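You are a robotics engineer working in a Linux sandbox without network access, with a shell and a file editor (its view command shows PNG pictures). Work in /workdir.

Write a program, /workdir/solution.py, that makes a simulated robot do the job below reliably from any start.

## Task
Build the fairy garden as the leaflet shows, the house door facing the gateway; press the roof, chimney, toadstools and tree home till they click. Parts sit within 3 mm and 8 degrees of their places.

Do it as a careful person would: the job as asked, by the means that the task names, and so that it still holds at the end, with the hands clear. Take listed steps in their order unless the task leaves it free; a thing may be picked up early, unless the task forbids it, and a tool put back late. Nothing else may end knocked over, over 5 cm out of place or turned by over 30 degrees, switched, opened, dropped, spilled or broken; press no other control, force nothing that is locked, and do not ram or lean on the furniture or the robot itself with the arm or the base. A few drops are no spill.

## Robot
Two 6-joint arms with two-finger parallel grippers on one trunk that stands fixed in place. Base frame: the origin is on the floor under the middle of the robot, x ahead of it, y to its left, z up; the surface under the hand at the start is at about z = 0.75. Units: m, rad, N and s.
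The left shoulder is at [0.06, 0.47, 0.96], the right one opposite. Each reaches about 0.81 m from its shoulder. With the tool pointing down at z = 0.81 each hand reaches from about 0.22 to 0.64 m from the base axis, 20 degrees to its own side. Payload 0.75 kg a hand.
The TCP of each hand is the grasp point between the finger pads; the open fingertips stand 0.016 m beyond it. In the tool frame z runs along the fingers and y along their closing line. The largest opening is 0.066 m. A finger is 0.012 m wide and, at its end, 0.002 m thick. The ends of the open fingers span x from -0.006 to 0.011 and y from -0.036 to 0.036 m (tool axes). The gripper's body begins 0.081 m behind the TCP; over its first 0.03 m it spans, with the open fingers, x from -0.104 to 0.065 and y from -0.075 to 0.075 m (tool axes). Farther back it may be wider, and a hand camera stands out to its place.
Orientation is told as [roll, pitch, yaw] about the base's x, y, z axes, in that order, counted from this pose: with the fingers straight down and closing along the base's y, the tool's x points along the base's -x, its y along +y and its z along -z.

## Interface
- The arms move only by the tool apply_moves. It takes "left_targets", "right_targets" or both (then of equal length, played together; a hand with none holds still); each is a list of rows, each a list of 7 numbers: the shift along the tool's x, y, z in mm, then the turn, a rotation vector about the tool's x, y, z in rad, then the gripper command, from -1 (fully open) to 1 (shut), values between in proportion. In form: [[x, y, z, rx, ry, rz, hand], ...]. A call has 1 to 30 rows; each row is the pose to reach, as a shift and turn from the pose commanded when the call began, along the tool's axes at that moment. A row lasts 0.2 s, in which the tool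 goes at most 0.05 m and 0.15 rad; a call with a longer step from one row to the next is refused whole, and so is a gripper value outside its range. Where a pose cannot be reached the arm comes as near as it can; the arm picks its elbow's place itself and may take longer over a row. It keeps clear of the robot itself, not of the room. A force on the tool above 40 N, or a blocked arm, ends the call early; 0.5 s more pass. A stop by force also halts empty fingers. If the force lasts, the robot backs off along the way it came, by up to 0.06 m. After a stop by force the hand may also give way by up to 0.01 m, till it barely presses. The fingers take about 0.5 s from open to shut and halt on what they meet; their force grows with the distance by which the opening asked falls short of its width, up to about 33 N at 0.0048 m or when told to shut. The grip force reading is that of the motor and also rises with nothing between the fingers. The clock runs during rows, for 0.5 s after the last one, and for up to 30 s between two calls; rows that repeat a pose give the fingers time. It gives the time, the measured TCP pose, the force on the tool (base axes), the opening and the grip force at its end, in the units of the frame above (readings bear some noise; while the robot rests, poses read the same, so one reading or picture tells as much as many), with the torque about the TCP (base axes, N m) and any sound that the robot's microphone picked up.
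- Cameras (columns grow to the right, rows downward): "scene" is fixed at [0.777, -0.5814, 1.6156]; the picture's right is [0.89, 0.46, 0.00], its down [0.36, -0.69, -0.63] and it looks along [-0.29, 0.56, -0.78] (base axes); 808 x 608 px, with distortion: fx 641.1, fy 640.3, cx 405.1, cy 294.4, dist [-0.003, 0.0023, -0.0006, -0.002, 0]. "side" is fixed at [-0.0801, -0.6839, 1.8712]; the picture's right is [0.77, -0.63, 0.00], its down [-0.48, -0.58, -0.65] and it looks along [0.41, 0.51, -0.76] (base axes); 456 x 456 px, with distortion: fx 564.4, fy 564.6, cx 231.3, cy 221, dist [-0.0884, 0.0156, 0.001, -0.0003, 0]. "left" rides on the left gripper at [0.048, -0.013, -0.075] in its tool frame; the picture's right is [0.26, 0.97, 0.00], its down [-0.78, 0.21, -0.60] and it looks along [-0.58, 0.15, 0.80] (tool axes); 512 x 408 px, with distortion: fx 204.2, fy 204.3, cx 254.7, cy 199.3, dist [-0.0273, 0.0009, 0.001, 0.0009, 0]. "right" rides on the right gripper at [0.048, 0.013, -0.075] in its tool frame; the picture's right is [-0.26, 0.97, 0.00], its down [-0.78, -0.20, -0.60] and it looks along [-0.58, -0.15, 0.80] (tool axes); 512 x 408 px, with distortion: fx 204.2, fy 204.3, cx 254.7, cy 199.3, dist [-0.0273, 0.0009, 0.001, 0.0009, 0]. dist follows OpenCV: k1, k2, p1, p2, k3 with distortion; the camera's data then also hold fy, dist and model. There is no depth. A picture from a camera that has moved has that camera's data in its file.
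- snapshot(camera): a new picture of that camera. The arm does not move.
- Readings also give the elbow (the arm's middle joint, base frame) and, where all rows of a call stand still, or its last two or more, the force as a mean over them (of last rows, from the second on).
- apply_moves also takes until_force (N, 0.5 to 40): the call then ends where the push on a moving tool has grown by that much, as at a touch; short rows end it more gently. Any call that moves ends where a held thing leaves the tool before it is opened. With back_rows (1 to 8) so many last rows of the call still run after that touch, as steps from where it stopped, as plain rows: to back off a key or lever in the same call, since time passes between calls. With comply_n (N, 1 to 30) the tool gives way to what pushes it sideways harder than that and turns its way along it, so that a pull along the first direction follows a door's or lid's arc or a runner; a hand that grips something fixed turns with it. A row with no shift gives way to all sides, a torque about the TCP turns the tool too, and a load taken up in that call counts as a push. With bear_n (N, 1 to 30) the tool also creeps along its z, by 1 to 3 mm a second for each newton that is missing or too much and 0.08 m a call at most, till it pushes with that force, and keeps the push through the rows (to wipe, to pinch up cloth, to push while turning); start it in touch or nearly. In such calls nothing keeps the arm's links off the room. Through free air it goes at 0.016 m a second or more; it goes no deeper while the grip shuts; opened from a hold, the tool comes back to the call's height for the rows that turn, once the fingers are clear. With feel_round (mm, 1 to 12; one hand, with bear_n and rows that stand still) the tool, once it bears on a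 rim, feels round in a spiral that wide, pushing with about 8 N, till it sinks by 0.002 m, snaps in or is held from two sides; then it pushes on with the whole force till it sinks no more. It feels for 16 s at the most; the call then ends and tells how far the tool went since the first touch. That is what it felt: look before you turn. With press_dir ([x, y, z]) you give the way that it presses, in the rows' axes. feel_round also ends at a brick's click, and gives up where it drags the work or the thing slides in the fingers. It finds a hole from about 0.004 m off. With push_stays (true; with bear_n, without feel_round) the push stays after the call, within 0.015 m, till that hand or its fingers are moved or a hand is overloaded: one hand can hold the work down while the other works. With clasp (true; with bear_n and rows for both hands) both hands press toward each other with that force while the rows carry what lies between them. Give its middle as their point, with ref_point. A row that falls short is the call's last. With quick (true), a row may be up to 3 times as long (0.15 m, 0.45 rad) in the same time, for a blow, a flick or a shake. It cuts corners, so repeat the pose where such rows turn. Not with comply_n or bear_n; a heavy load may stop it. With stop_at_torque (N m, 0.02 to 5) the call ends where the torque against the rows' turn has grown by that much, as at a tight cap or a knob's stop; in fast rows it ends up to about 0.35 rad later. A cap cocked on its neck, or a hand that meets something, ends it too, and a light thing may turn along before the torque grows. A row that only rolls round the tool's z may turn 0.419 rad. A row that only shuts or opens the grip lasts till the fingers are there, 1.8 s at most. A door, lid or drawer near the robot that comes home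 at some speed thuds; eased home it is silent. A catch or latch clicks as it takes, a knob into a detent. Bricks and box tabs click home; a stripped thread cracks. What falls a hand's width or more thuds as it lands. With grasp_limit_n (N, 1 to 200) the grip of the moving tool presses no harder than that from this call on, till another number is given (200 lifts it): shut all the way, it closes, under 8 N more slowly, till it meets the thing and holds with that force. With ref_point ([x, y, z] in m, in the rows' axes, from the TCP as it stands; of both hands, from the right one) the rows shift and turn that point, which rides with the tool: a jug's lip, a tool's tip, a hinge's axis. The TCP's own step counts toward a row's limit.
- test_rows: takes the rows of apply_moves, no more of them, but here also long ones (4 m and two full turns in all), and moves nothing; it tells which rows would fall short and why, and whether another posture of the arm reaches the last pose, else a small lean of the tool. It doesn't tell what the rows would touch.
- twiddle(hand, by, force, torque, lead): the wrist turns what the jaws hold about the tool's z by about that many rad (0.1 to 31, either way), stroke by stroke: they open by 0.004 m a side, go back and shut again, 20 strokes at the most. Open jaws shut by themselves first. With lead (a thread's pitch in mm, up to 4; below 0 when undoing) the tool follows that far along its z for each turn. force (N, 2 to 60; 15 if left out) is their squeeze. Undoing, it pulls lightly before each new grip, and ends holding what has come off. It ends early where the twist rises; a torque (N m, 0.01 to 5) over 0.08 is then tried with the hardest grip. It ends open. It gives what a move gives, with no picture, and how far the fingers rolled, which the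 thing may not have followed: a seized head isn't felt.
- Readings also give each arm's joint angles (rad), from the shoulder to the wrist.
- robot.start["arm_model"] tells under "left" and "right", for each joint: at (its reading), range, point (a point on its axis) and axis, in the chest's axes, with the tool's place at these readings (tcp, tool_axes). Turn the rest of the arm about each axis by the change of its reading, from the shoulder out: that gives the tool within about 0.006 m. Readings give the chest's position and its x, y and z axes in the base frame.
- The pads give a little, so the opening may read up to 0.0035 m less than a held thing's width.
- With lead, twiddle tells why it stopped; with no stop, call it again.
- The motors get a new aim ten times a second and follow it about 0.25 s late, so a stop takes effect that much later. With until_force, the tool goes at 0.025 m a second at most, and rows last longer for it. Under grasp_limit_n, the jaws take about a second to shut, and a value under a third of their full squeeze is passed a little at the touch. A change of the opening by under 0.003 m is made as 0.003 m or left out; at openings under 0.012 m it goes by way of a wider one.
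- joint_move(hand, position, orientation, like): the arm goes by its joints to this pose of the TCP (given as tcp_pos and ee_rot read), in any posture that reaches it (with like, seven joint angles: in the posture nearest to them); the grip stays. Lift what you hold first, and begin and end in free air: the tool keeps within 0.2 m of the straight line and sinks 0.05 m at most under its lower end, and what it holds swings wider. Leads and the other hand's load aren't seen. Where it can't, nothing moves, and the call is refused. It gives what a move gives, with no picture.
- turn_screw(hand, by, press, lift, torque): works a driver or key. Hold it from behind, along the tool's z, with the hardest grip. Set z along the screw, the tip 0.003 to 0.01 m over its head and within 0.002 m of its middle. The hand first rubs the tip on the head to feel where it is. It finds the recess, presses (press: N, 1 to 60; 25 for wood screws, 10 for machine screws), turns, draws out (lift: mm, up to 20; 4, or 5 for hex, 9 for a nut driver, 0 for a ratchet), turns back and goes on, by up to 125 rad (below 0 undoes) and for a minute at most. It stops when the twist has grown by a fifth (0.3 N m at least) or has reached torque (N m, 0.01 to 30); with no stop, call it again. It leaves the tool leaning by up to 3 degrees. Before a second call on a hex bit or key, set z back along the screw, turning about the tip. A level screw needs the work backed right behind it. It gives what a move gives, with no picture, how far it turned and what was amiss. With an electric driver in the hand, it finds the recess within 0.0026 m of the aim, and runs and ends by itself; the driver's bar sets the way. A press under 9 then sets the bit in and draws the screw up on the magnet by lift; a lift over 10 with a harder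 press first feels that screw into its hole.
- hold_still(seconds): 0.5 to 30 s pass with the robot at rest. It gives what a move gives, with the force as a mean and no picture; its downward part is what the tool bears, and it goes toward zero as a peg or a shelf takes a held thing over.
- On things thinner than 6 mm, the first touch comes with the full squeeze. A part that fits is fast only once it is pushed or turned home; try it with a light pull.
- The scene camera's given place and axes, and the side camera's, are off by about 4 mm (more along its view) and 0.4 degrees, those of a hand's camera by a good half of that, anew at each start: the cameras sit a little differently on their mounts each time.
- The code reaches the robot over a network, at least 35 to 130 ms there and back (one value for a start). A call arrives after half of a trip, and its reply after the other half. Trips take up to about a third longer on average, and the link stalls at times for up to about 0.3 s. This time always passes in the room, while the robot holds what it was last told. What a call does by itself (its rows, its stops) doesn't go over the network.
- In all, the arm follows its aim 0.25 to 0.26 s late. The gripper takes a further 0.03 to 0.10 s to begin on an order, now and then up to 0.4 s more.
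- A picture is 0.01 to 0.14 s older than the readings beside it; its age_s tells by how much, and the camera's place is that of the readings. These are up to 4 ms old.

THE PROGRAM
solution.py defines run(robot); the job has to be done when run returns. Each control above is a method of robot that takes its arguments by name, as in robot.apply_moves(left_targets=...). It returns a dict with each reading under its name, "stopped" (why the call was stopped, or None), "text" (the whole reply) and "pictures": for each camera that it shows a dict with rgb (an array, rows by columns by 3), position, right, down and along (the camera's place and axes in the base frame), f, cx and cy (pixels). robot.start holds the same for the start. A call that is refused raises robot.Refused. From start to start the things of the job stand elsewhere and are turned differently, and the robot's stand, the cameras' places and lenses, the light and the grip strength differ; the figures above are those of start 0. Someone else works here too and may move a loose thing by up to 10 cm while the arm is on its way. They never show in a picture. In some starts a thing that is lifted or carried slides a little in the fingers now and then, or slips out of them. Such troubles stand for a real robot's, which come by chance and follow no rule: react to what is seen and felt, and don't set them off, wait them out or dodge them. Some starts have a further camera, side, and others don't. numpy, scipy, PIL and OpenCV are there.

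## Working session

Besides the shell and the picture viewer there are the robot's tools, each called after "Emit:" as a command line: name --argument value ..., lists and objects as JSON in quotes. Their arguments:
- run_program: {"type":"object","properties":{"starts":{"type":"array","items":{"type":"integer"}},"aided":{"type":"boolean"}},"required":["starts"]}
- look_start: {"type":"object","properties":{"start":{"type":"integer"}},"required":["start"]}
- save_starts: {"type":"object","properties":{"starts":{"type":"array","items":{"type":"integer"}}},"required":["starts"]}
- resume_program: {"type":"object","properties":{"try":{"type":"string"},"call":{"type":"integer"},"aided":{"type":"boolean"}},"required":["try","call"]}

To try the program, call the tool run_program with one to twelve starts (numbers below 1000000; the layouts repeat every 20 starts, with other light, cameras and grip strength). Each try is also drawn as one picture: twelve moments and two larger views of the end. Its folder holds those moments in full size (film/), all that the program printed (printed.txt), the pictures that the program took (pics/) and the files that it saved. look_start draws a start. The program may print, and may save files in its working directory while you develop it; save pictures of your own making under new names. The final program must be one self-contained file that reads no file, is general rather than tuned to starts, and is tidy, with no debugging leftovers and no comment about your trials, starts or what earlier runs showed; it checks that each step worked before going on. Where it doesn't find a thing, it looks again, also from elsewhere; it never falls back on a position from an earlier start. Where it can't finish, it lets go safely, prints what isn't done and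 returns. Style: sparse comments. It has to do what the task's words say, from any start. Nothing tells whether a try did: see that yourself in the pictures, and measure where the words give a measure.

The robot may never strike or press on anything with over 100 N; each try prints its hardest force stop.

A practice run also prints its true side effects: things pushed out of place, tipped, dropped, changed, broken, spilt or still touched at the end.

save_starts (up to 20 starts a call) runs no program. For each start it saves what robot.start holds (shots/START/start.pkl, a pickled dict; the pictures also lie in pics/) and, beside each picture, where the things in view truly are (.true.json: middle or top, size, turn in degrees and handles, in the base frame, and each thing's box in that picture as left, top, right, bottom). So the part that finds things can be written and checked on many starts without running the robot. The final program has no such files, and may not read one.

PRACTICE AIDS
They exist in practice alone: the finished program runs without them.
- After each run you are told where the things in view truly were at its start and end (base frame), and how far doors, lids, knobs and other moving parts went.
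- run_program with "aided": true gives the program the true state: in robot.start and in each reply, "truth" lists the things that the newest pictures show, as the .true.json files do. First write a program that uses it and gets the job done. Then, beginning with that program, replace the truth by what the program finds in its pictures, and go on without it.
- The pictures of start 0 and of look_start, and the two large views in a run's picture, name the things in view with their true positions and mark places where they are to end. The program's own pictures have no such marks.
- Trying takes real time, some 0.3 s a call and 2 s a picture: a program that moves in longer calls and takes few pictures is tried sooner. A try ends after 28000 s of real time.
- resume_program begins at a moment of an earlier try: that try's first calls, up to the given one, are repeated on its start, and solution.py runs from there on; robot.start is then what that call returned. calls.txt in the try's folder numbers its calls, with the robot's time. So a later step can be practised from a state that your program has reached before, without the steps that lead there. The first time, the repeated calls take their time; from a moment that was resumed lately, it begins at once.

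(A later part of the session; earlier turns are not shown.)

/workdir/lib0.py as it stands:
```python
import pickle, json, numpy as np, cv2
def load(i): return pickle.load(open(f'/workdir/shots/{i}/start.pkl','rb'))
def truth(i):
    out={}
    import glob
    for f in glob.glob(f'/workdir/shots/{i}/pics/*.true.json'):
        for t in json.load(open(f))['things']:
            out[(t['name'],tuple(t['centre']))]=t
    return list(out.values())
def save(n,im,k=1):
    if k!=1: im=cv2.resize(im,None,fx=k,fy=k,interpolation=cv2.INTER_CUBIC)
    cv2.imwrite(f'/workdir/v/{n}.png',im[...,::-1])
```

Emit:
look_start --start 2

```text
clock: 0.0
left_tcp_pos: [0.3511, 0.2278, 1.0786]
left_ee_rot: [0.014, 0.016, -0.004]
left_wrist_force: [0.2, -0.4, 0.2]
left_moment: [-0.01, 0.0, -0.04]
left_width: 0.066
left_grasp_force: 0.0
left_joint angles: [0.695, 0.082, 0.0, 1.408, 0.0, 1.674, 0.691]
left_elbow: [0.1251, 0.4159, 1.254]
right_tcp_pos: [0.3417, -0.0852, 0.9668]
right_ee_rot: [-0.019, 0.012, 0.005]
right_wrist_force: [0.1, 0.3, -0.1]
right_moment: [0.01, 0.02, 0.02]
right_width: 0.066
right_grasp_force: 0.0
right_joint angles: [0.939, 0.449, 0.0, 1.25, 0.0, 1.466, 0.932]
right_elbow: [0.1681, -0.3221, 1.2052]
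chest position: [-0.0001, 0.0, 0.9599]
chest axes: [[1.0, 0.0, 0.0], [0.0, 1.0, 0.0], [0.0, 0.0, 1.0]]
pictures: runs/002_start2/pics/000_scene.png, runs/002_start2/pics/000_right.png, runs/002_start2/pics/000_left.png, runs/002_start2/pics/000_side.png
```

View /workdir/runs/002_start2/pics/000_scene.png

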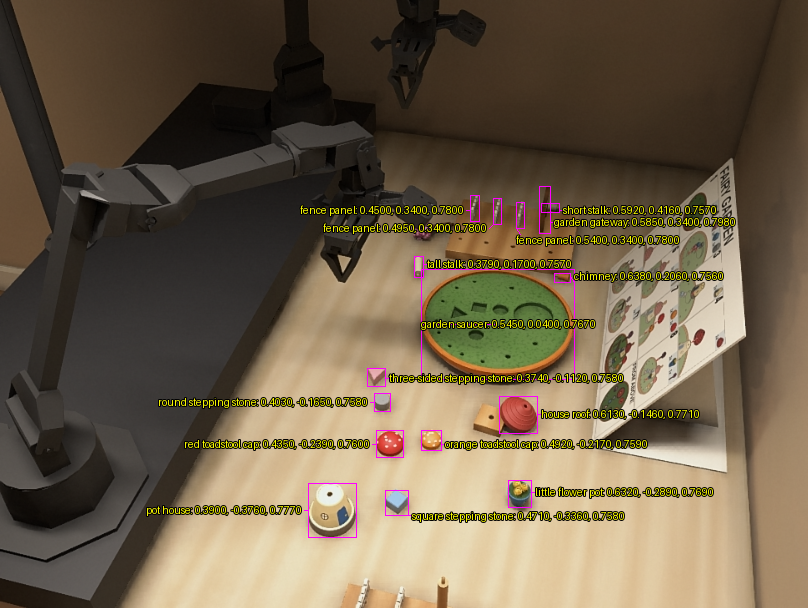

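```bash
cd /workdir; cat > v/leaf.py <<'E'
import sys; sys.path.insert(0,'/workdir')
from lib0 import *
im=load(13)['pictures']['scene']['rgb']
src=np.float32([[500,62],[732,168],[629,351],[412,240]])
dst=np.float32([[0,0],[1500,0],[1500,1250],[0,1250]])
H=cv2.getPerspectiveTransform(src,dst)
save('leaf',cv2.warpPerspective(im,H,(1500,1250),flags=cv2.INTER_CUBIC))
E
python3 v/leaf.py
```

```text
(no output)
```

View /workdir/v/leaf.png

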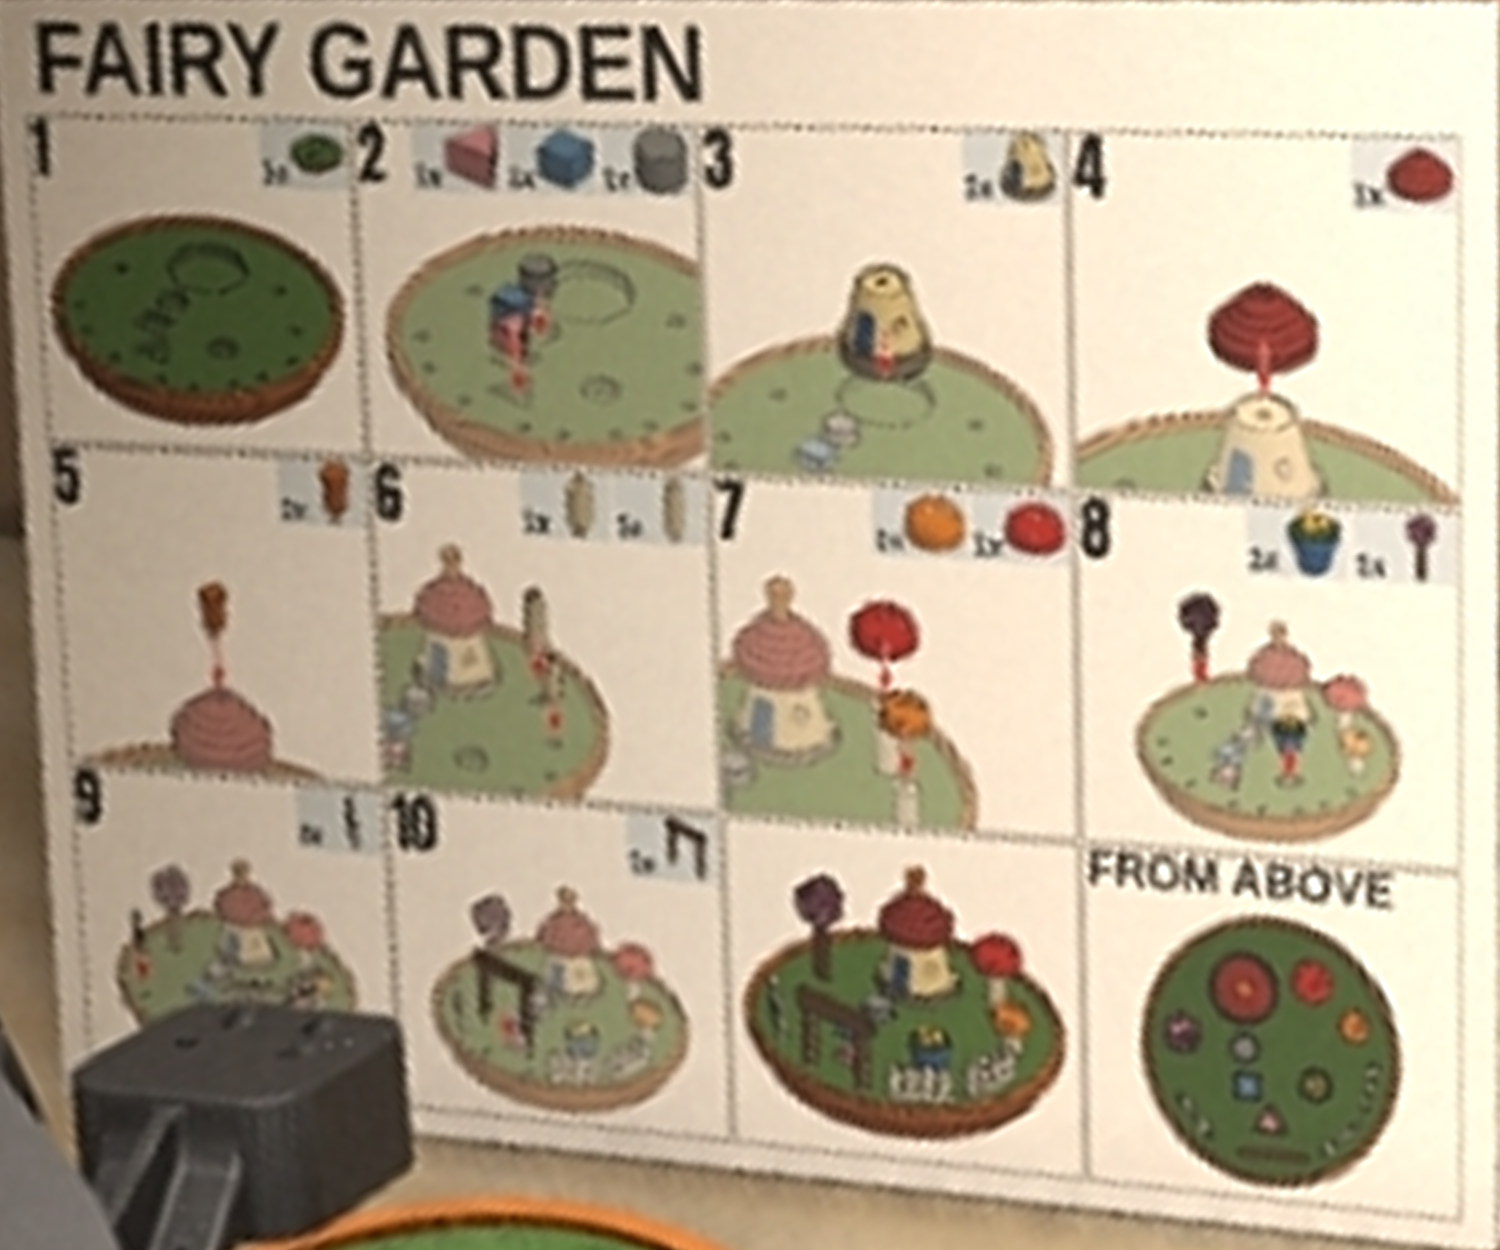

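```bash
cd /workdir; cat > solution.py <<'E'
import numpy as np, time, pickle, os, sys
from scipy.spatial.transform import Rotation as Rot
R0=np.diag([-1.,1,-1])
def run(robot):
    print(os.getcwd(), os.listdir('.'), os.path.exists('/workdir/lib0.py'), os.cpu_count(), sys.version, [a for a in dir(robot) if not a.startswith('_')])
    print(robot.start.keys())
    log=[]
    def call(name,**k):
        t=time.time(); r=getattr(robot,name)(**k)
        print(name, round(time.time()-t,2), list(r.get('pictures',{})), r.get('stopped'), r.get('clock'), r.get('right_tcp_pos'), r.get('right_ee_rot'), r.get('right_wrist_force'))
        log.append((name,k,r)); return r
    r=call('apply_moves',right_targets=[[-10*i,5*i,0,0,0,0,-1] for i in range(1,11)])
    print(r['text']); print(r.keys())
    r=call('snapshot',camera='right')
    print(r['text']); print(r.keys())
    r=call('hold_still',seconds=1)
    r=call('apply_moves',right_targets=[[0,0,8*i,0,0,0,-1] for i in range(1,11)])
    r=call('snapshot',camera='right')
    r=call('apply_moves',right_targets=[[0,0,0,0,0,0,1]])
    print(r['text'])
    r=call('snapshot',camera='right')
    r=call('test_rows',right_targets=[[-600,0,0,0,0,0,1]])
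    print(r['text']); print(r.keys())
    r=call('joint_move',hand='right',position=[0.45,0.0,0.92],orientation=[0,0,0.5])
    print(r['text'])
    r=call('snapshot',camera='right')
    r=call('snapshot',camera='scene')
    pickle.dump(log,open('log.pkl','wb'))
E
```

```text
(no output)
```

Emit:
run_program --starts '[0]' --aided true

```text
start 0: the program crashed; ended at 8 s after 9 calls; force stops 0; side effects: none; picture: runs/003_start0/film.png
truly, at the start (base frame, m): garden saucer middle [0.539, 0.013, 0.767], turned -94.0 degrees; pot house middle [0.506, -0.404, 0.777], turned -88.0 degrees; round stepping stone middle [0.436, -0.342, 0.758], turned 97.0 degrees; square stepping stone middle [0.556, -0.168, 0.758], turned -123.0 degrees; three-sided stepping stone middle [0.507, -0.161, 0.758], turned 79.0 degrees; little flower pot middle [0.708, -0.285, 0.769], turned 154.0 degrees; fence panel middle [0.422, 0.335, 0.78], turned -93.0 degrees; fence panel middle [0.467, 0.333, 0.78], turned -93.0 degrees; fence panel middle [0.512, 0.331, 0.78], turned -93.0 degrees; garden gateway middle [0.557, 0.329, 0.798], turned -93.0 degrees; house roof middle [0.426, -0.239, 0.768], turned 21.0 degrees; chimney middle [0.354, 0.378, 0.756], turned 162.0 degrees; tall stalk middle [0.626, 0.196, 0.757], turned 53.0 degrees; red toadstool cap middle [0.358, -0.066, 0.76], turned -125.0 degrees; short stalk middle [0.628, 0.397, 0.757], turned -4.0 degrees; orange toadstool cap middle [0.268, -0.263, 0.759], turned -140.0 degrees
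truly, at the end (base frame, m): garden saucer middle [0.539, 0.013, 0.767], turned -94.0 degrees; pot house middle [0.506, -0.404, 0.777], turned -88.0 degrees; round stepping stone middle [0.436, -0.342, 0.758], turned 97.0 degrees; square stepping stone middle [0.556, -0.168, 0.758], turned -123.0 degrees; three-sided stepping stone middle [0.507, -0.161, 0.758], turned 79.0 degrees; little flower pot middle [0.708, -0.285, 0.769], turned 154.0 degrees; fence panel middle [0.422, 0.335, 0.78], turned -93.0 degrees; fence panel middle [0.467, 0.333, 0.78], turned -93.0 degrees; fence panel middle [0.512, 0.331, 0.78], turned -93.0 degrees; garden gateway middle [0.557, 0.329, 0.798], turned -93.0 degrees; house roof middle [0.426, -0.239, 0.768], turned 21.0 degrees; chimney middle [0.354, 0.378, 0.756], turned 162.0 degrees; tall stalk middle [0.626, 0.196, 0.757], turned 53.0 degrees; red toadstool cap middle [0.358, -0.066, 0.76], turned -125.0 degrees; short stalk middle [0.628, 0.397, 0.757], turned -4.0 degrees; orange toadstool cap middle [0.268, -0.263, 0.759], turned -140.0 degrees
ach, approached as far as the arm can', "right joints allow a turn about the tool's z of", 'chest position', 'chest axes', 'truth', 'pictures'])
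snapshot 0.98 ['right'] None None None None None
taken
dict_keys(['stopped', 'text', 'taken', 'truth', 'pictures'])
hold_still 1.0 [] None 3.8 [0.4124, -0.0289, 0.9662] [-0.019, 0.012, 0.005] [-2.7, -3.0, -0.4]
apply_moves 1.6 [] None 6.4 [0.4109, -0.0311, 0.8752] [-0.033, 0.023, 0.007] [4.7, 7.3, -0.3]
snapshot 1.67 ['right'] None None None None None
apply_moves 0.77 [] None 7.9 [0.4099, -0.0328, 0.8763] [-0.04, 0.03, 0.009] [-2.5, -2.4, -1.8]
clock: 7.9
left_tcp_pos: [0.365, 0.2033, 1.0286]
left_ee_rot: [0.017, 0.018, -0.004]
left_wrist_force: [0.1, -0.4, -0.5]
left_mean force: [-0.1, 0.32, -0.14]
left_moment: [0.0, -0.01, -0.03]
left_width: 0.0661
left_grasp_force: 0.0
left_joint angles: [0.719, 0.173, 0.0, 1.454, -0.002, 1.539, 0.714]
left_elbow: [0.1433, 0.3972, 1.2452]
right_tcp_pos: [0.4099, -0.0328, 0.8763]
right_ee_rot: [-0.04, 0.03, 0.009]
right_wrist_force: [-2.5, -2.4, -1.8]
right_mean force: [0.73, 1.23, -1.25]
right_moment: [0.01, -0.04, -0.01]
right_width: 0.0
right_grasp_force: 26.0
right_joint angles: [0.897, 0.894, 0.0, 0.764, -0.002, 1.536, 0.887]
right_elbow: [0.229, -0.2579, 1.1019]
right joints allow a turn about the tool's z of: [2.094, -3.84]
chest position: [-0.0002, 0.0001, 0.9601]
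chest axes: [[1.0, 0.0, 0.0], [0.0, 1.0, 0.0], [0.0, 0.0, 1.0]]
snapshot 0.83 ['right'] None None None None None
test_rows 0.31 [] None None None None None
right hand would fall short: row 1 (row 1: the arm is stretched; short by 0.561 m and 0.0 rad; no clear posture reaches the last pose from here)
dict_keys(['stopped', 'text', 'right hand would fall short', 'truth', 'pictures'])
Traceback (most recent call last):
  File "solution.py", line 24, in run
    r=call('joint_move',hand='right',position=[0.45,0.0,0.92],orientation=[0,0,0.5])
  File "solution.py", line 9, in call
    t=time.time(); r=getattr(robot,name)(**k)
                     ~~~~~~~~~~~~~~~~~~~^^^^^
Refused: it found no way there; nothing moved
```

```bash
cd /workdir; ls -R runs/003_start0; head -c 3500 runs/003_start0/printed.txt; cat runs/003_start0/calls.txt
```

```text
runs/003_start0:
calls.txt
film
film.png
pics
printed.txt
solution.py

runs/003_start0/film:
00_0s.png
01_0s.png
02_0s.png
03_6s.png
04_6s.png
05_6s.png
06_6s.png
07_6s.png
08_6s.png
09_8s.png
10_8s.png
11_8s.png

runs/003_start0/pics:
000_left.json
000_left.png
000_right.json
000_right.png
000_scene.json
000_scene.png
000_side.json
000_side.png
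002_right.json
002_right.png
006_right.json
006_right.png
008_right.json
008_right.png
/workdir/runs/003_start0 ['.link', 'solution.py', 'printed.txt', 'pics'] True 2 3.13.15 (main, Aug  5 2026, 12:25:43) [GCC 15.3.0] ['Refused', 'start']
dict_keys(['stopped', 'text', 'clock', 'left_tcp_pos', 'left_ee_rot', 'left_wrist_force', 'left_moment', 'left_width', 'left_grasp_force', 'left_joint angles', 'left_elbow', 'right_tcp_pos', 'right_ee_rot', 'right_wrist_force', 'right_moment', 'right_width', 'right_grasp_force', 'right_joint angles', 'right_elbow', 'chest position', 'chest axes', 'truth', 'pictures', 'arm_model'])
apply_moves 1.58 [] None 2.2 [0.4122, -0.0289, 0.9661] [-0.019, 0.012, 0.005] [-2.6, -3.0, 0.1]
clock: 2.2
left_tcp_pos: [0.365, 0.2033, 1.0285]
left_ee_rot: [0.017, 0.018, -0.004]
left_wrist_force: [0.1, 0.4, 0.6]
left_moment: [-0.02, -0.02, -0.01]
left_width: 0.0661
left_grasp_force: 0.1
left_joint angles: [0.719, 0.173, 0.0, 1.454, -0.002, 1.539, 0.714]
left_elbow: [0.1433, 0.3972, 1.2452]
right_tcp_pos: [0.4122, -0.0289, 0.9661]
right_ee_rot: [-0.019, 0.012, 0.005]
right_wrist_force: [-2.6, -3.0, 0.1]
right_moment: [0.05, 0.02, 0.0]
right_width: 0.0661
right_grasp_force: 0.0
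right_joint angles: [0.899, 0.981, 0.0, 0.29, -0.002, 1.894, 0.89]
right_elbow: [0.2359, -0.249, 1.0771]
right hand out of reach, approached as far as the arm can: row 8 (row 8: the arm is stretched; short by 0.012 m and 0.0 rad)
right joints allow a turn about the tool's z of: [2.094, -3.84]
chest position: [-0.0002, 0.0001, 0.9601]
chest axes: [[1.0, 0.0, 0.0], [0.0, 1.0, 0.0], [0.0, 0.0, 1.0]]
dict_keys(['stopped', 'text', 'clock', 'left_tcp_pos', 'left_ee_rot', 'left_wrist_force', 'left_moment', 'left_width', 'left_grasp_force', 'left_joint angles', 'left_elbow', 'right_tcp_pos', 'right_ee_rot', 'right_wrist_force', 'right_moment', 'right_width', 'right_grasp_force', 'right_joint angles', 'right_elbow', 'right hand out of reach, approached as far as the arm can', "right joints allow a turn about the tool's z of", 'chest position', 'chest axes', 'truth', 'pictures'])
snapshot 0.98 ['right'] None None None None None
taken
dict_keys(['stopped', 'text', 'taken', 'truth', 'pictures'])
hold_still 1.0 [] None 3.8 [0.4124, -0.0289, 0.9662] [-0.019, 0.012, 0.005] [-2.7, -3.0, -0.4]
apply_moves 1.6 [] None 6.4 [0.4109, -0.0311, 0.8752] [-0.033, 0.023, 0.007] [4.7, 7.3, -0.3]
snapshot 1.67 ['right'] None None None None None
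apply_moves 0.77 [] None 7.9 [0.4099, -0.0328, 0.8763] [-0.04, 0.03, 0.009] [-2.5, -2.4, -1.8]
clock: 7.9
left_tcp_pos: [0.365, 0.2033, 1.0286]
left_ee_rot: [0.017, 0.018, -0.004]
left_wrist_force: [0.1, -0.4, -0.5]
left_mean force: [-0.1, 0.32, -0.14]
left_moment: [0.0, -0.01, -0.03]
left_width: 0.0661
left_grasp_force: 0.0
left_joint angles: [0.719, 0.173, 0.0, 1.454, -0.002, 1.539, 0.714]
left_elbow: [0.1433, 0.3972, 1.2452]
right_tcp_pos: [0.4099, -0.0328, 0.8763]
right_ee_rot: [-0.04, 0.03, 0.009]
right_wrist_force: [-2.5, -2.4, -1.8]
right_mean force: [0.73, 1.23, -1.25]
right_moment: [0.01, -0.04, -0.01]
right_width: 0.0
right_grasp_force: 26.0
right_joint angles: [0.897, 0.894, 0.0, 0.764, -0.002, 1.536, 0.887]
right_elbow: [0.229, -0.2579, 1.1019]
right joints allow a turn about the tool's z of: [2.094, -3.84]
chest position: [-0.0002, 0.0001, 0.9601]
chest axes: [[1.0, 0.0, 0.0], [0.0, 1.0, 0.0], [0.0, 0.0, 1.0]]
snapshot 0.83 ['right'] None None None None None
test_rows 0.31 [] None None None None None
right hand would fall short: row 1 (row 1: the arm is stretched; short by 0.561 m and 0.0 rad; no clear posture 1 2.2 s apply_moves
2 2.3 s snapshot
3 3.8 s hold_still
4 6.4 s apply_moves
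5 6.7 s snapshot
6 7.9 s apply_moves
7 7.9 s snapshot
8 8.0 s test_rows
```

View /workdir/runs/003_start0/film.png

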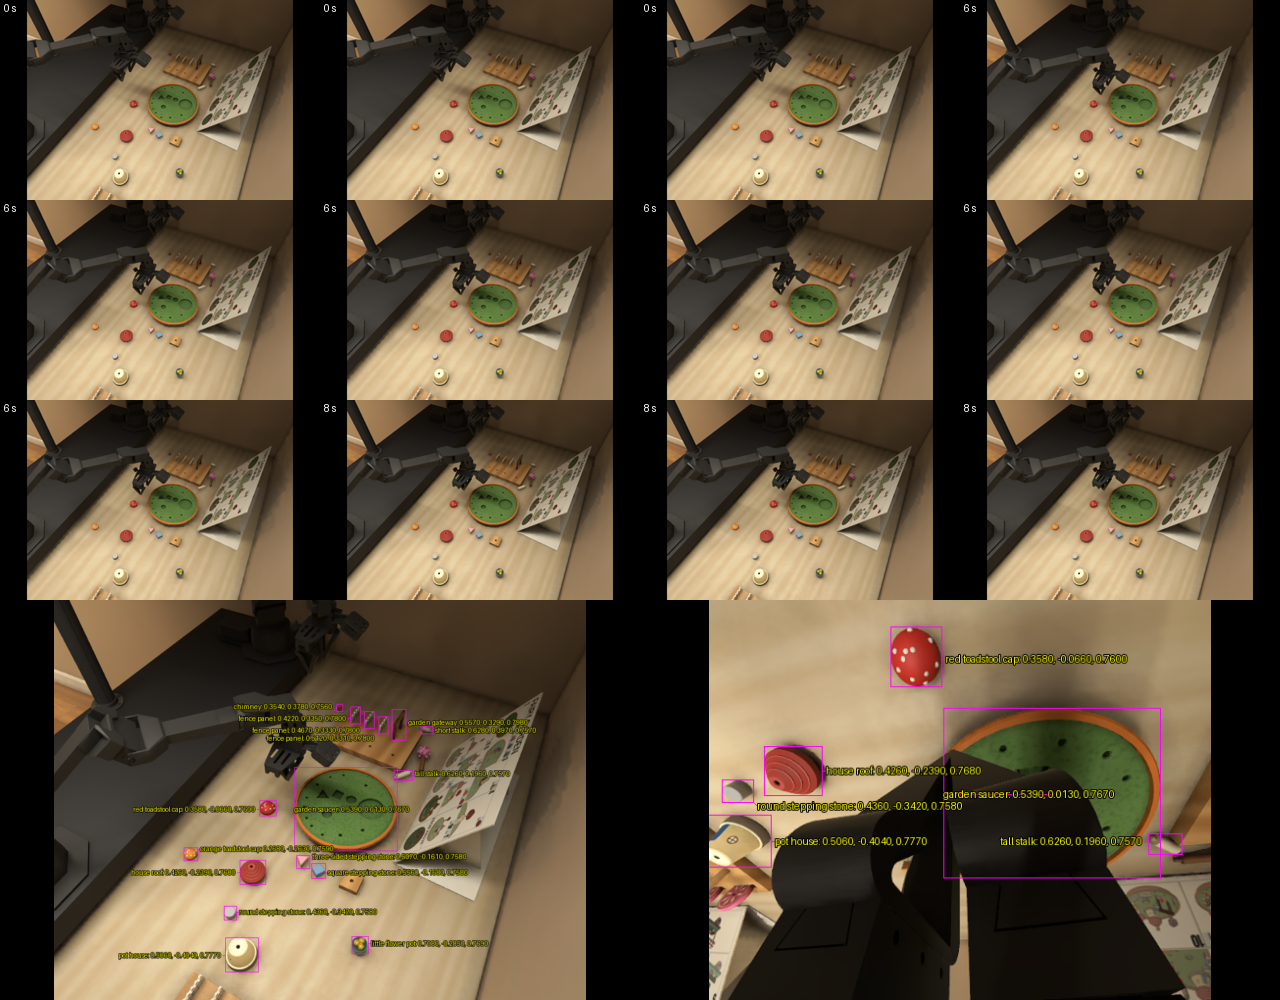

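```bash
mkdir -p /workdir/dev; cd /workdir/dev; cat > kin.py <<'E'
import numpy as np
from scipy.spatial.transform import Rotation as Rot
DOWN=np.diag([-1.,1,-1])
LINK=np.array([[0,0,1.],[0,1,0],[-1,0,0]])
UP,FORE,HAND,BEND=0.30585,0.3,0.19974,0.19595
def rx(a): c,s=np.cos(a),np.sin(a); return np.array([[1,0,0],[0,c,-s],[0,s,c]])
def ry(a): c,s=np.cos(a),np.sin(a); return np.array([[c,0,s],[0,1,0],[-s,0,c]])
def rz(a): c,s=np.cos(a),np.sin(a); return np.array([[c,-s,0],[s,c,0],[0,0,1]])
def T(R=None,p=None):
    M=np.eye(4)
    if R is not None: M[:3,:3]=R
    if p is not None: M[:3,3]=p
    return M
def inv(M): return T(M[:3,:3].T,-M[:3,:3].T@M[:3,3])
def rv(R): return Rot.from_matrix(R).as_rotvec()
def ex(v): return Rot.from_rotvec(v).as_matrix()
def sh(h): return np.array([0.06,0.47 if h=='left' else -0.47,0.96])
def fk(h,q):
    A=rz(q[0]); a=q[1]+BEND
    e=sh(h)+A@np.array([np.sin(a),0,np.cos(a)])*UP
    F=A@ry(q[1]+q[2]-np.pi/2); w=e+F[:,0]*FORE
    R=F@rx(q[3])@ry(q[4])@rx(q[5])@LINK
    return T(R,w+R[:,2]*HAND)
def ik(h,M,near=None):
    w=M[:3,3]-M[:3,2]*HAND-sh(h); d=np.linalg.norm(w)
    if d>UP+FORE: return None
    q0=np.arctan2(w[1],w[0]); el=np.arctan2(np.hypot(w[0],w[1]),w[2])
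    a=el-np.arccos((UP**2+d*d-FORE**2)/(2*UP*d)); b=el+np.arccos((FORE**2+d*d-UP**2)/(2*FORE*d))
    q1=a-BEND; q2=b-q1
    W=(rz(q0)@ry(b-np.pi/2)).T@M[:3,:3]@LINK.T
    q4=np.arccos(np.clip(W[0,0],-1,1)); q3=np.arctan2(W[1,0],-W[2,0]); q5=np.arctan2(W[0,1],W[0,2])
    return np.array([q0,q1,q2,q3,q4,q5])
def pose(r,h): return T(Rot.from_euler('xyz',r[h+'_ee_rot']).as_matrix()@DOWN,r[h+'_tcp_pos'])
def eul(M): return Rot.from_matrix(M[:3,:3]@DOWN).as_euler('xyz')
def joints(r,h):
    q=np.array(r[h+'_joint angles'])[[0,1,3,4,5,6]]
    return q*np.array([-1,1,1,-1,1,-1]) if h=='left' else q
def jac(h,q):
    M=fk(h,q); J=np.zeros((6,6))
    for i in range(6):
        d=np.zeros(6); d[i]=1e-6; N=fk(h,q+d)
        J[:3,i]=(N[:3,3]-M[:3,3])/1e-6; J[3:,i]=rv(N[:3,:3]@M[:3,:3].T)/1e-6
    return J
def aim(h,p,tilt,az=None,roll=0):
    if az is None: d=np.array(p)-sh(h); az=np.arctan2(d[1],d[0])
    return T(rz(az)@ry(-tilt)@DOWN@rz(roll),p)
E
cat > ex.py <<'E'
import pickle,time
from kin import *
class X:
    def __init__(s,robot):
        s.r=robot; s.log=[]; s.last=robot.start; s.cmd={h:pose(robot.start,h) for h in('left','right')}; s.g={'left':-1,'right':-1}; s.tag=''
    def call(s,name,**k):
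        r=getattr(s.r,name)(**k)
        if 'clock' in r: s.last=r
        s.log.append(dict(name=name,k=k,r=r,cmd={h:m.copy() for h,m in s.cmd.items()},last=s.last,tag=s.tag))
        if r.get('stopped'): print(len(s.log),'STOP',r['stopped'])
        for key in r:
            if 'reach' in key or 'sound' in key or 'hear' in key: print(len(s.log),key,r[key])
        return r
    def rows(s,h,Ms,g=None,**k):
        if g is not None: s.g[h]=g
        rows=[]
        for M in Ms:
            D=inv(s.cmd[h])@M; rows.append([float(v) for v in [*(D[:3,3]*1000),*rv(D[:3,:3]),s.g[h]]])
        s.cmd[h]=Ms[-1].copy()
        return s.call('apply_moves',**{h+'_targets':rows},**k)
    def line(s,A,B,step=0.035,ang=0.12):
        v=rv(B[:3,:3]@A[:3,:3].T); n=int(max(np.linalg.norm(B[:3,3]-A[:3,3])/step,np.linalg.norm(v)/ang))+1
        return [T(ex(v*t)@A[:3,:3],A[:3,3]+t*(B[:3,3]-A[:3,3])) for t in np.arange(1,n+1)/n]
    def go(s,h,M,g=None,step=0.035,rest=1,**k):
        L=s.line(s.cmd[h],M,step)+[M]*rest
        for i in range(0,len(L),30): r=s.rows(h,L[i:i+30],g,**k)
        return r
    def jm(s,h,M):
        s.cmd[h]=M.copy()
        return s.call('joint_move',hand=h,position=[float(v) for v in M[:3,3]],orientation=[float(v) for v in eul(M)])
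    def snap(s,c): return s.call('snapshot',camera=c)
    def pose(s,h): return pose(s.last,h)
    def dump(s): pickle.dump((s.r.start,s.log),open('log.pkl','wb'))
E
cd ..; cat > solution.py <<'E'
import sys; sys.path.insert(0,'/workdir/dev')
from ex import *
def run(robot):
    x=X(robot); t0=time.time(); print('wall',t0)
    c=[t for t in robot.start['truth'] if t['name']=='garden saucer'][0]['centre']
    rng=np.random.default_rng(0)
    try:
      for h in ('right','left'):
        sg=1 if h=='left' else -1
        x.jm(h,aim(h,[0.36,sg*0.12,0.95],0.3))
        n=0; x.tag='view'
        while n<12:
            p=np.array([c[0]+rng.uniform(-0.14,0.0),c[1]+sg*rng.uniform(-0.02,0.12),rng.uniform(0.85,0.93)])
            M=aim(h,p,rng.uniform(0.0,0.7),roll=rng.uniform(-1.2,1.2)); M=T(ex(rng.normal(0,0.1,3))@M[:3,:3],p)
            q=ik(h,M)
            if q is None or q[2]<0.6 or M[2,2]>-0.7: continue
            if h=='left' and p[2]<0.89: continue
            x.go(h,M); x.snap(h); n+=1
        if h=='right':
            M=aim(h,[0.42,-0.05,0.87],0.4); x.go(h,M); x.tag='creep'
            for i in range(3): x.call('hold_still',seconds=1)
            x.tag='step'
            for ax in range(3):
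                for d in (1,1,1,2,2,2,-1,-1,-1,-2,-2,-2):
                    M=M.copy(); M[ax,3]+=d*0.001; x.rows(h,[M,M])
            x.snap(h)
        x.tag='away'; x.go(h,aim(h,[0.3,sg*0.35,0.98],0.2))
    finally:
        x.dump(); print('wall',time.time(),time.time()-t0)
E
```

```text
(no output)
```

Emit:
run_program --starts '[0,1,2]' --aided true

```text
start 0: the program ran to its end; ended at 108 s after 93 calls; force stops 0; side effects: none; picture: runs/004_start0/film.png
truly, at the start (base frame, m): garden saucer middle [0.539, 0.013, 0.767], turned -94.0 degrees; pot house middle [0.506, -0.404, 0.777], turned -88.0 degrees; round stepping stone middle [0.436, -0.342, 0.758], turned 97.0 degrees; square stepping stone middle [0.556, -0.168, 0.758], turned -123.0 degrees; three-sided stepping stone middle [0.507, -0.161, 0.758], turned 79.0 degrees; little flower pot middle [0.708, -0.285, 0.769], turned 154.0 degrees; fence panel middle [0.422, 0.335, 0.78], turned -93.0 degrees; fence panel middle [0.467, 0.333, 0.78], turned -93.0 degrees; fence panel middle [0.512, 0.331, 0.78], turned -93.0 degrees; garden gateway middle [0.557, 0.329, 0.798], turned -93.0 degrees; house roof middle [0.426, -0.239, 0.768], turned 21.0 degrees; chimney middle [0.354, 0.378, 0.756], turned 162.0 degrees; tall stalk middle [0.626, 0.196, 0.757], turned 53.0 degrees; red toadstool cap middle [0.358, -0.066, 0.76], turned -125.0 degrees; short stalk middle [0.628, 0.397, 0.757], turned -4.0 degrees; orange toadstool cap middle [0.268, -0.263, 0.759], turned -140.0 degrees
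truly, at the end (base frame, m): garden saucer middle [0.539, 0.013, 0.767], turned -94.0 degrees; pot house middle [0.506, -0.404, 0.777], turned -88.0 degrees; round stepping stone middle [0.436, -0.342, 0.758], turned 97.0 degrees; square stepping stone middle [0.556, -0.168, 0.758], turned -123.0 degrees; three-sided stepping stone middle [0.507, -0.161, 0.758], turned 79.0 degrees; little flower pot middle [0.708, -0.285, 0.769], turned 154.0 degrees; fence panel middle [0.422, 0.335, 0.78], turned -93.0 degrees; fence panel middle [0.467, 0.333, 0.78], turned -93.0 degrees; fence panel middle [0.512, 0.331, 0.78], turned -93.0 degrees; garden gateway middle [0.557, 0.329, 0.798], turned -93.0 degrees; house roof middle [0.426, -0.239, 0.768], turned 21.0 degrees; chimney middle [0.354, 0.378, 0.756], turned 162.0 degrees; tall stalk middle [0.626, 0.196, 0.757], turned 53.0 degrees; red toadstool cap middle [0.358, -0.066, 0.76], turned -125.0 degrees; short stalk middle [0.628, 0.397, 0.757], turned -4.0 degrees; orange toadstool cap middle [0.268, -0.263, 0.759], turned -140.0 degrees
wall 1798289378.727594
wall 1798289522.2588315 143.53123831748962

start 1: the program ran to its end; ended at 116 s after 93 calls; force stops 0; side effects: none; picture: runs/004_start1/film.png
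truly, at the start (base frame, m): garden saucer middle [0.366, 0.008, 0.767], turned 179.0 degrees; pot house middle [0.617, -0.259, 0.777], turned 76.0 degrees; round stepping stone middle [0.518, -0.163, 0.758], turned -68.0 degrees; square stepping stone middle [0.344, 0.173, 0.758], turned -131.0 degrees; three-sided stepping stone middle [0.325, -0.312, 0.758], turned -96.0 degrees; little flower pot middle [0.742, -0.253, 0.769], turned -139.0 degrees; fence panel middle [0.452, 0.365, 0.78], turned -92.0 degrees; fence panel middle [0.497, 0.363, 0.78], turned -92.0 degrees; fence panel middle [0.542, 0.362, 0.78], turned -92.0 degrees; garden gateway middle [0.587, 0.36, 0.798], turned -92.0 degrees; house roof middle [0.579, -0.055, 0.773], turned 65.0 degrees; chimney middle [0.506, 0.451, 0.756], turned 57.0 degrees; tall stalk middle [0.663, 0.282, 0.757], turned -15.0 degrees; red toadstool cap middle [0.414, -0.182, 0.76], turned 136.0 degrees; short stalk middle [0.371, 0.38, 0.757], turned -162.0 degrees; orange toadstool cap middle [0.656, -0.396, 0.759], turned 147.0 degrees
truly, at the end (base frame, m): garden saucer middle [0.366, 0.008, 0.767], turned 179.0 degrees; pot house middle [0.617, -0.259, 0.777], turned 76.0 degrees; round stepping stone middle [0.518, -0.163, 0.758], turned -68.0 degrees; square stepping stone middle [0.344, 0.173, 0.758], turned -131.0 degrees; three-sided stepping stone middle [0.325, -0.312, 0.758], turned -96.0 degrees; little flower pot middle [0.742, -0.253, 0.769], turned -139.0 degrees; fence panel middle [0.452, 0.365, 0.78], turned -92.0 degrees; fence panel middle [0.497, 0.363, 0.78], turned -92.0 degrees; fence panel middle [0.542, 0.362, 0.78], turned -92.0 degrees; garden gateway middle [0.587, 0.36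, 0.798], turned -92.0 degrees; house roof middle [0.579, -0.055, 0.773], turned 65.0 degrees; chimney middle [0.506, 0.451, 0.756], turned 57.0 degrees; tall stalk middle [0.663, 0.282, 0.757], turned -15.0 degrees; red toadstool cap middle [0.414, -0.182, 0.76], turned 136.0 degrees; short stalk middle [0.371, 0.38, 0.757], turned -162.0 degrees; orange toadstool cap middle [0.656, -0.396, 0.759], turned 147.0 degrees
wall 1798289378.0592184
wall 1798289525.5623903 147.50317239761353

start 2: the program ran to its end; ended at 110 s after 93 calls; force stops 0; side effects: none; picture: runs/004_start2/film.png
truly, at the start (base frame, m): garden saucer middle [0.545, 0.04, 0.767], turned -90.0 degrees; pot house middle [0.39, -0.376, 0.777], turned 60.0 degrees; round stepping stone middle [0.403, -0.165, 0.758], turned -168.0 degrees; square stepping stone middle [0.471, -0.336, 0.758], turned -114.0 degrees; three-sided stepping stone middle [0.374, -0.112, 0.758], turned 67.0 degrees; little flower pot middle [0.632, -0.289, 0.769], turned -145.0 degrees; fence panel middle [0.45, 0.34, 0.78], turned -90.0 degrees; fence panel middle [0.495, 0.34, 0.78], turned -90.0 degrees; fence panel middle [0.54, 0.34, 0.78], turned -90.0 degrees; garden gateway middle [0.585, 0.34, 0.798], turned -90.0 degrees; house roof middle [0.613, -0.146, 0.771], turned 2.0 degrees; chimney middle [0.638, 0.206, 0.756], turned -124.0 degrees; tall stalk middle [0.379, 0.17, 0.757], turned 103.0 degrees; red toadstool cap middle [0.435, -0.239, 0.76], turned -95.0 degrees; short stalk middle [0.592, 0.416, 0.757], turned 179.0 degrees; orange toadstool cap middle [0.492, -0.217, 0.759], turned 163.0 degrees
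truly, at the end (base frame, m): garden saucer middle [0.545, 0.04, 0.767], turned -90.0 degrees; pot house middle [0.39, -0.376, 0.777], turned 60.0 degrees; round stepping stone middle [0.403, -0.165, 0.758], turned -168.0 degrees; square stepping stone middle [0.471, -0.336, 0.758], turned -114.0 degrees; three-sided stepping stone middle [0.374, -0.112, 0.758], turned 67.0 degrees; little flower pot middle [0.632, -0.289, 0.769], turned -145.0 degrees; fence panel middle [0.45, 0.34, 0.78], turned -90.0 degrees; fence panel middle [0.495, 0.34, 0.78], turned -90.0 degrees; fence panel middle [0.54, 0.34, 0.78], turned -90.0 degrees; garden gateway middle [0.585, 0.34, 0.798], turned -90.0 degrees; house roof middle [0.613, -0.146, 0.771], turned 2.0 degrees; chimney middle [0.638, 0.206, 0.756], turned -124.0 degrees; tall stalk middle [0.379, 0.17, 0.757], turned 103.0 degrees; red toadstool cap middle [0.435, -0.239, 0.76], turned -95.0 degrees; short stalk middle [0.592, 0.416, 0.757], turned 179.0 degrees; orange toadstool cap middle [0.492, -0.217, 0.759], turned 163.0 degrees
wall 1798289378.0537071
wall 1798289522.6370018 144.5832953453064
```

```bash
cd /workdir/runs; ls; tail -n 5 00[4-9]*/printed.txt
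```

```text
002_start2
003_start0
004_start0
004_start1
004_start2
==> 004_start0/printed.txt <==
wall 1798289378.727594
wall 1798289522.2588315 143.53123831748962

==> 004_start1/printed.txt <==
wall 1798289378.0592184
wall 1798289525.5623903 147.50317239761353

==> 004_start2/printed.txt <==
wall 1798289378.0537071
wall 1798289522.6370018 144.5832953453064
```

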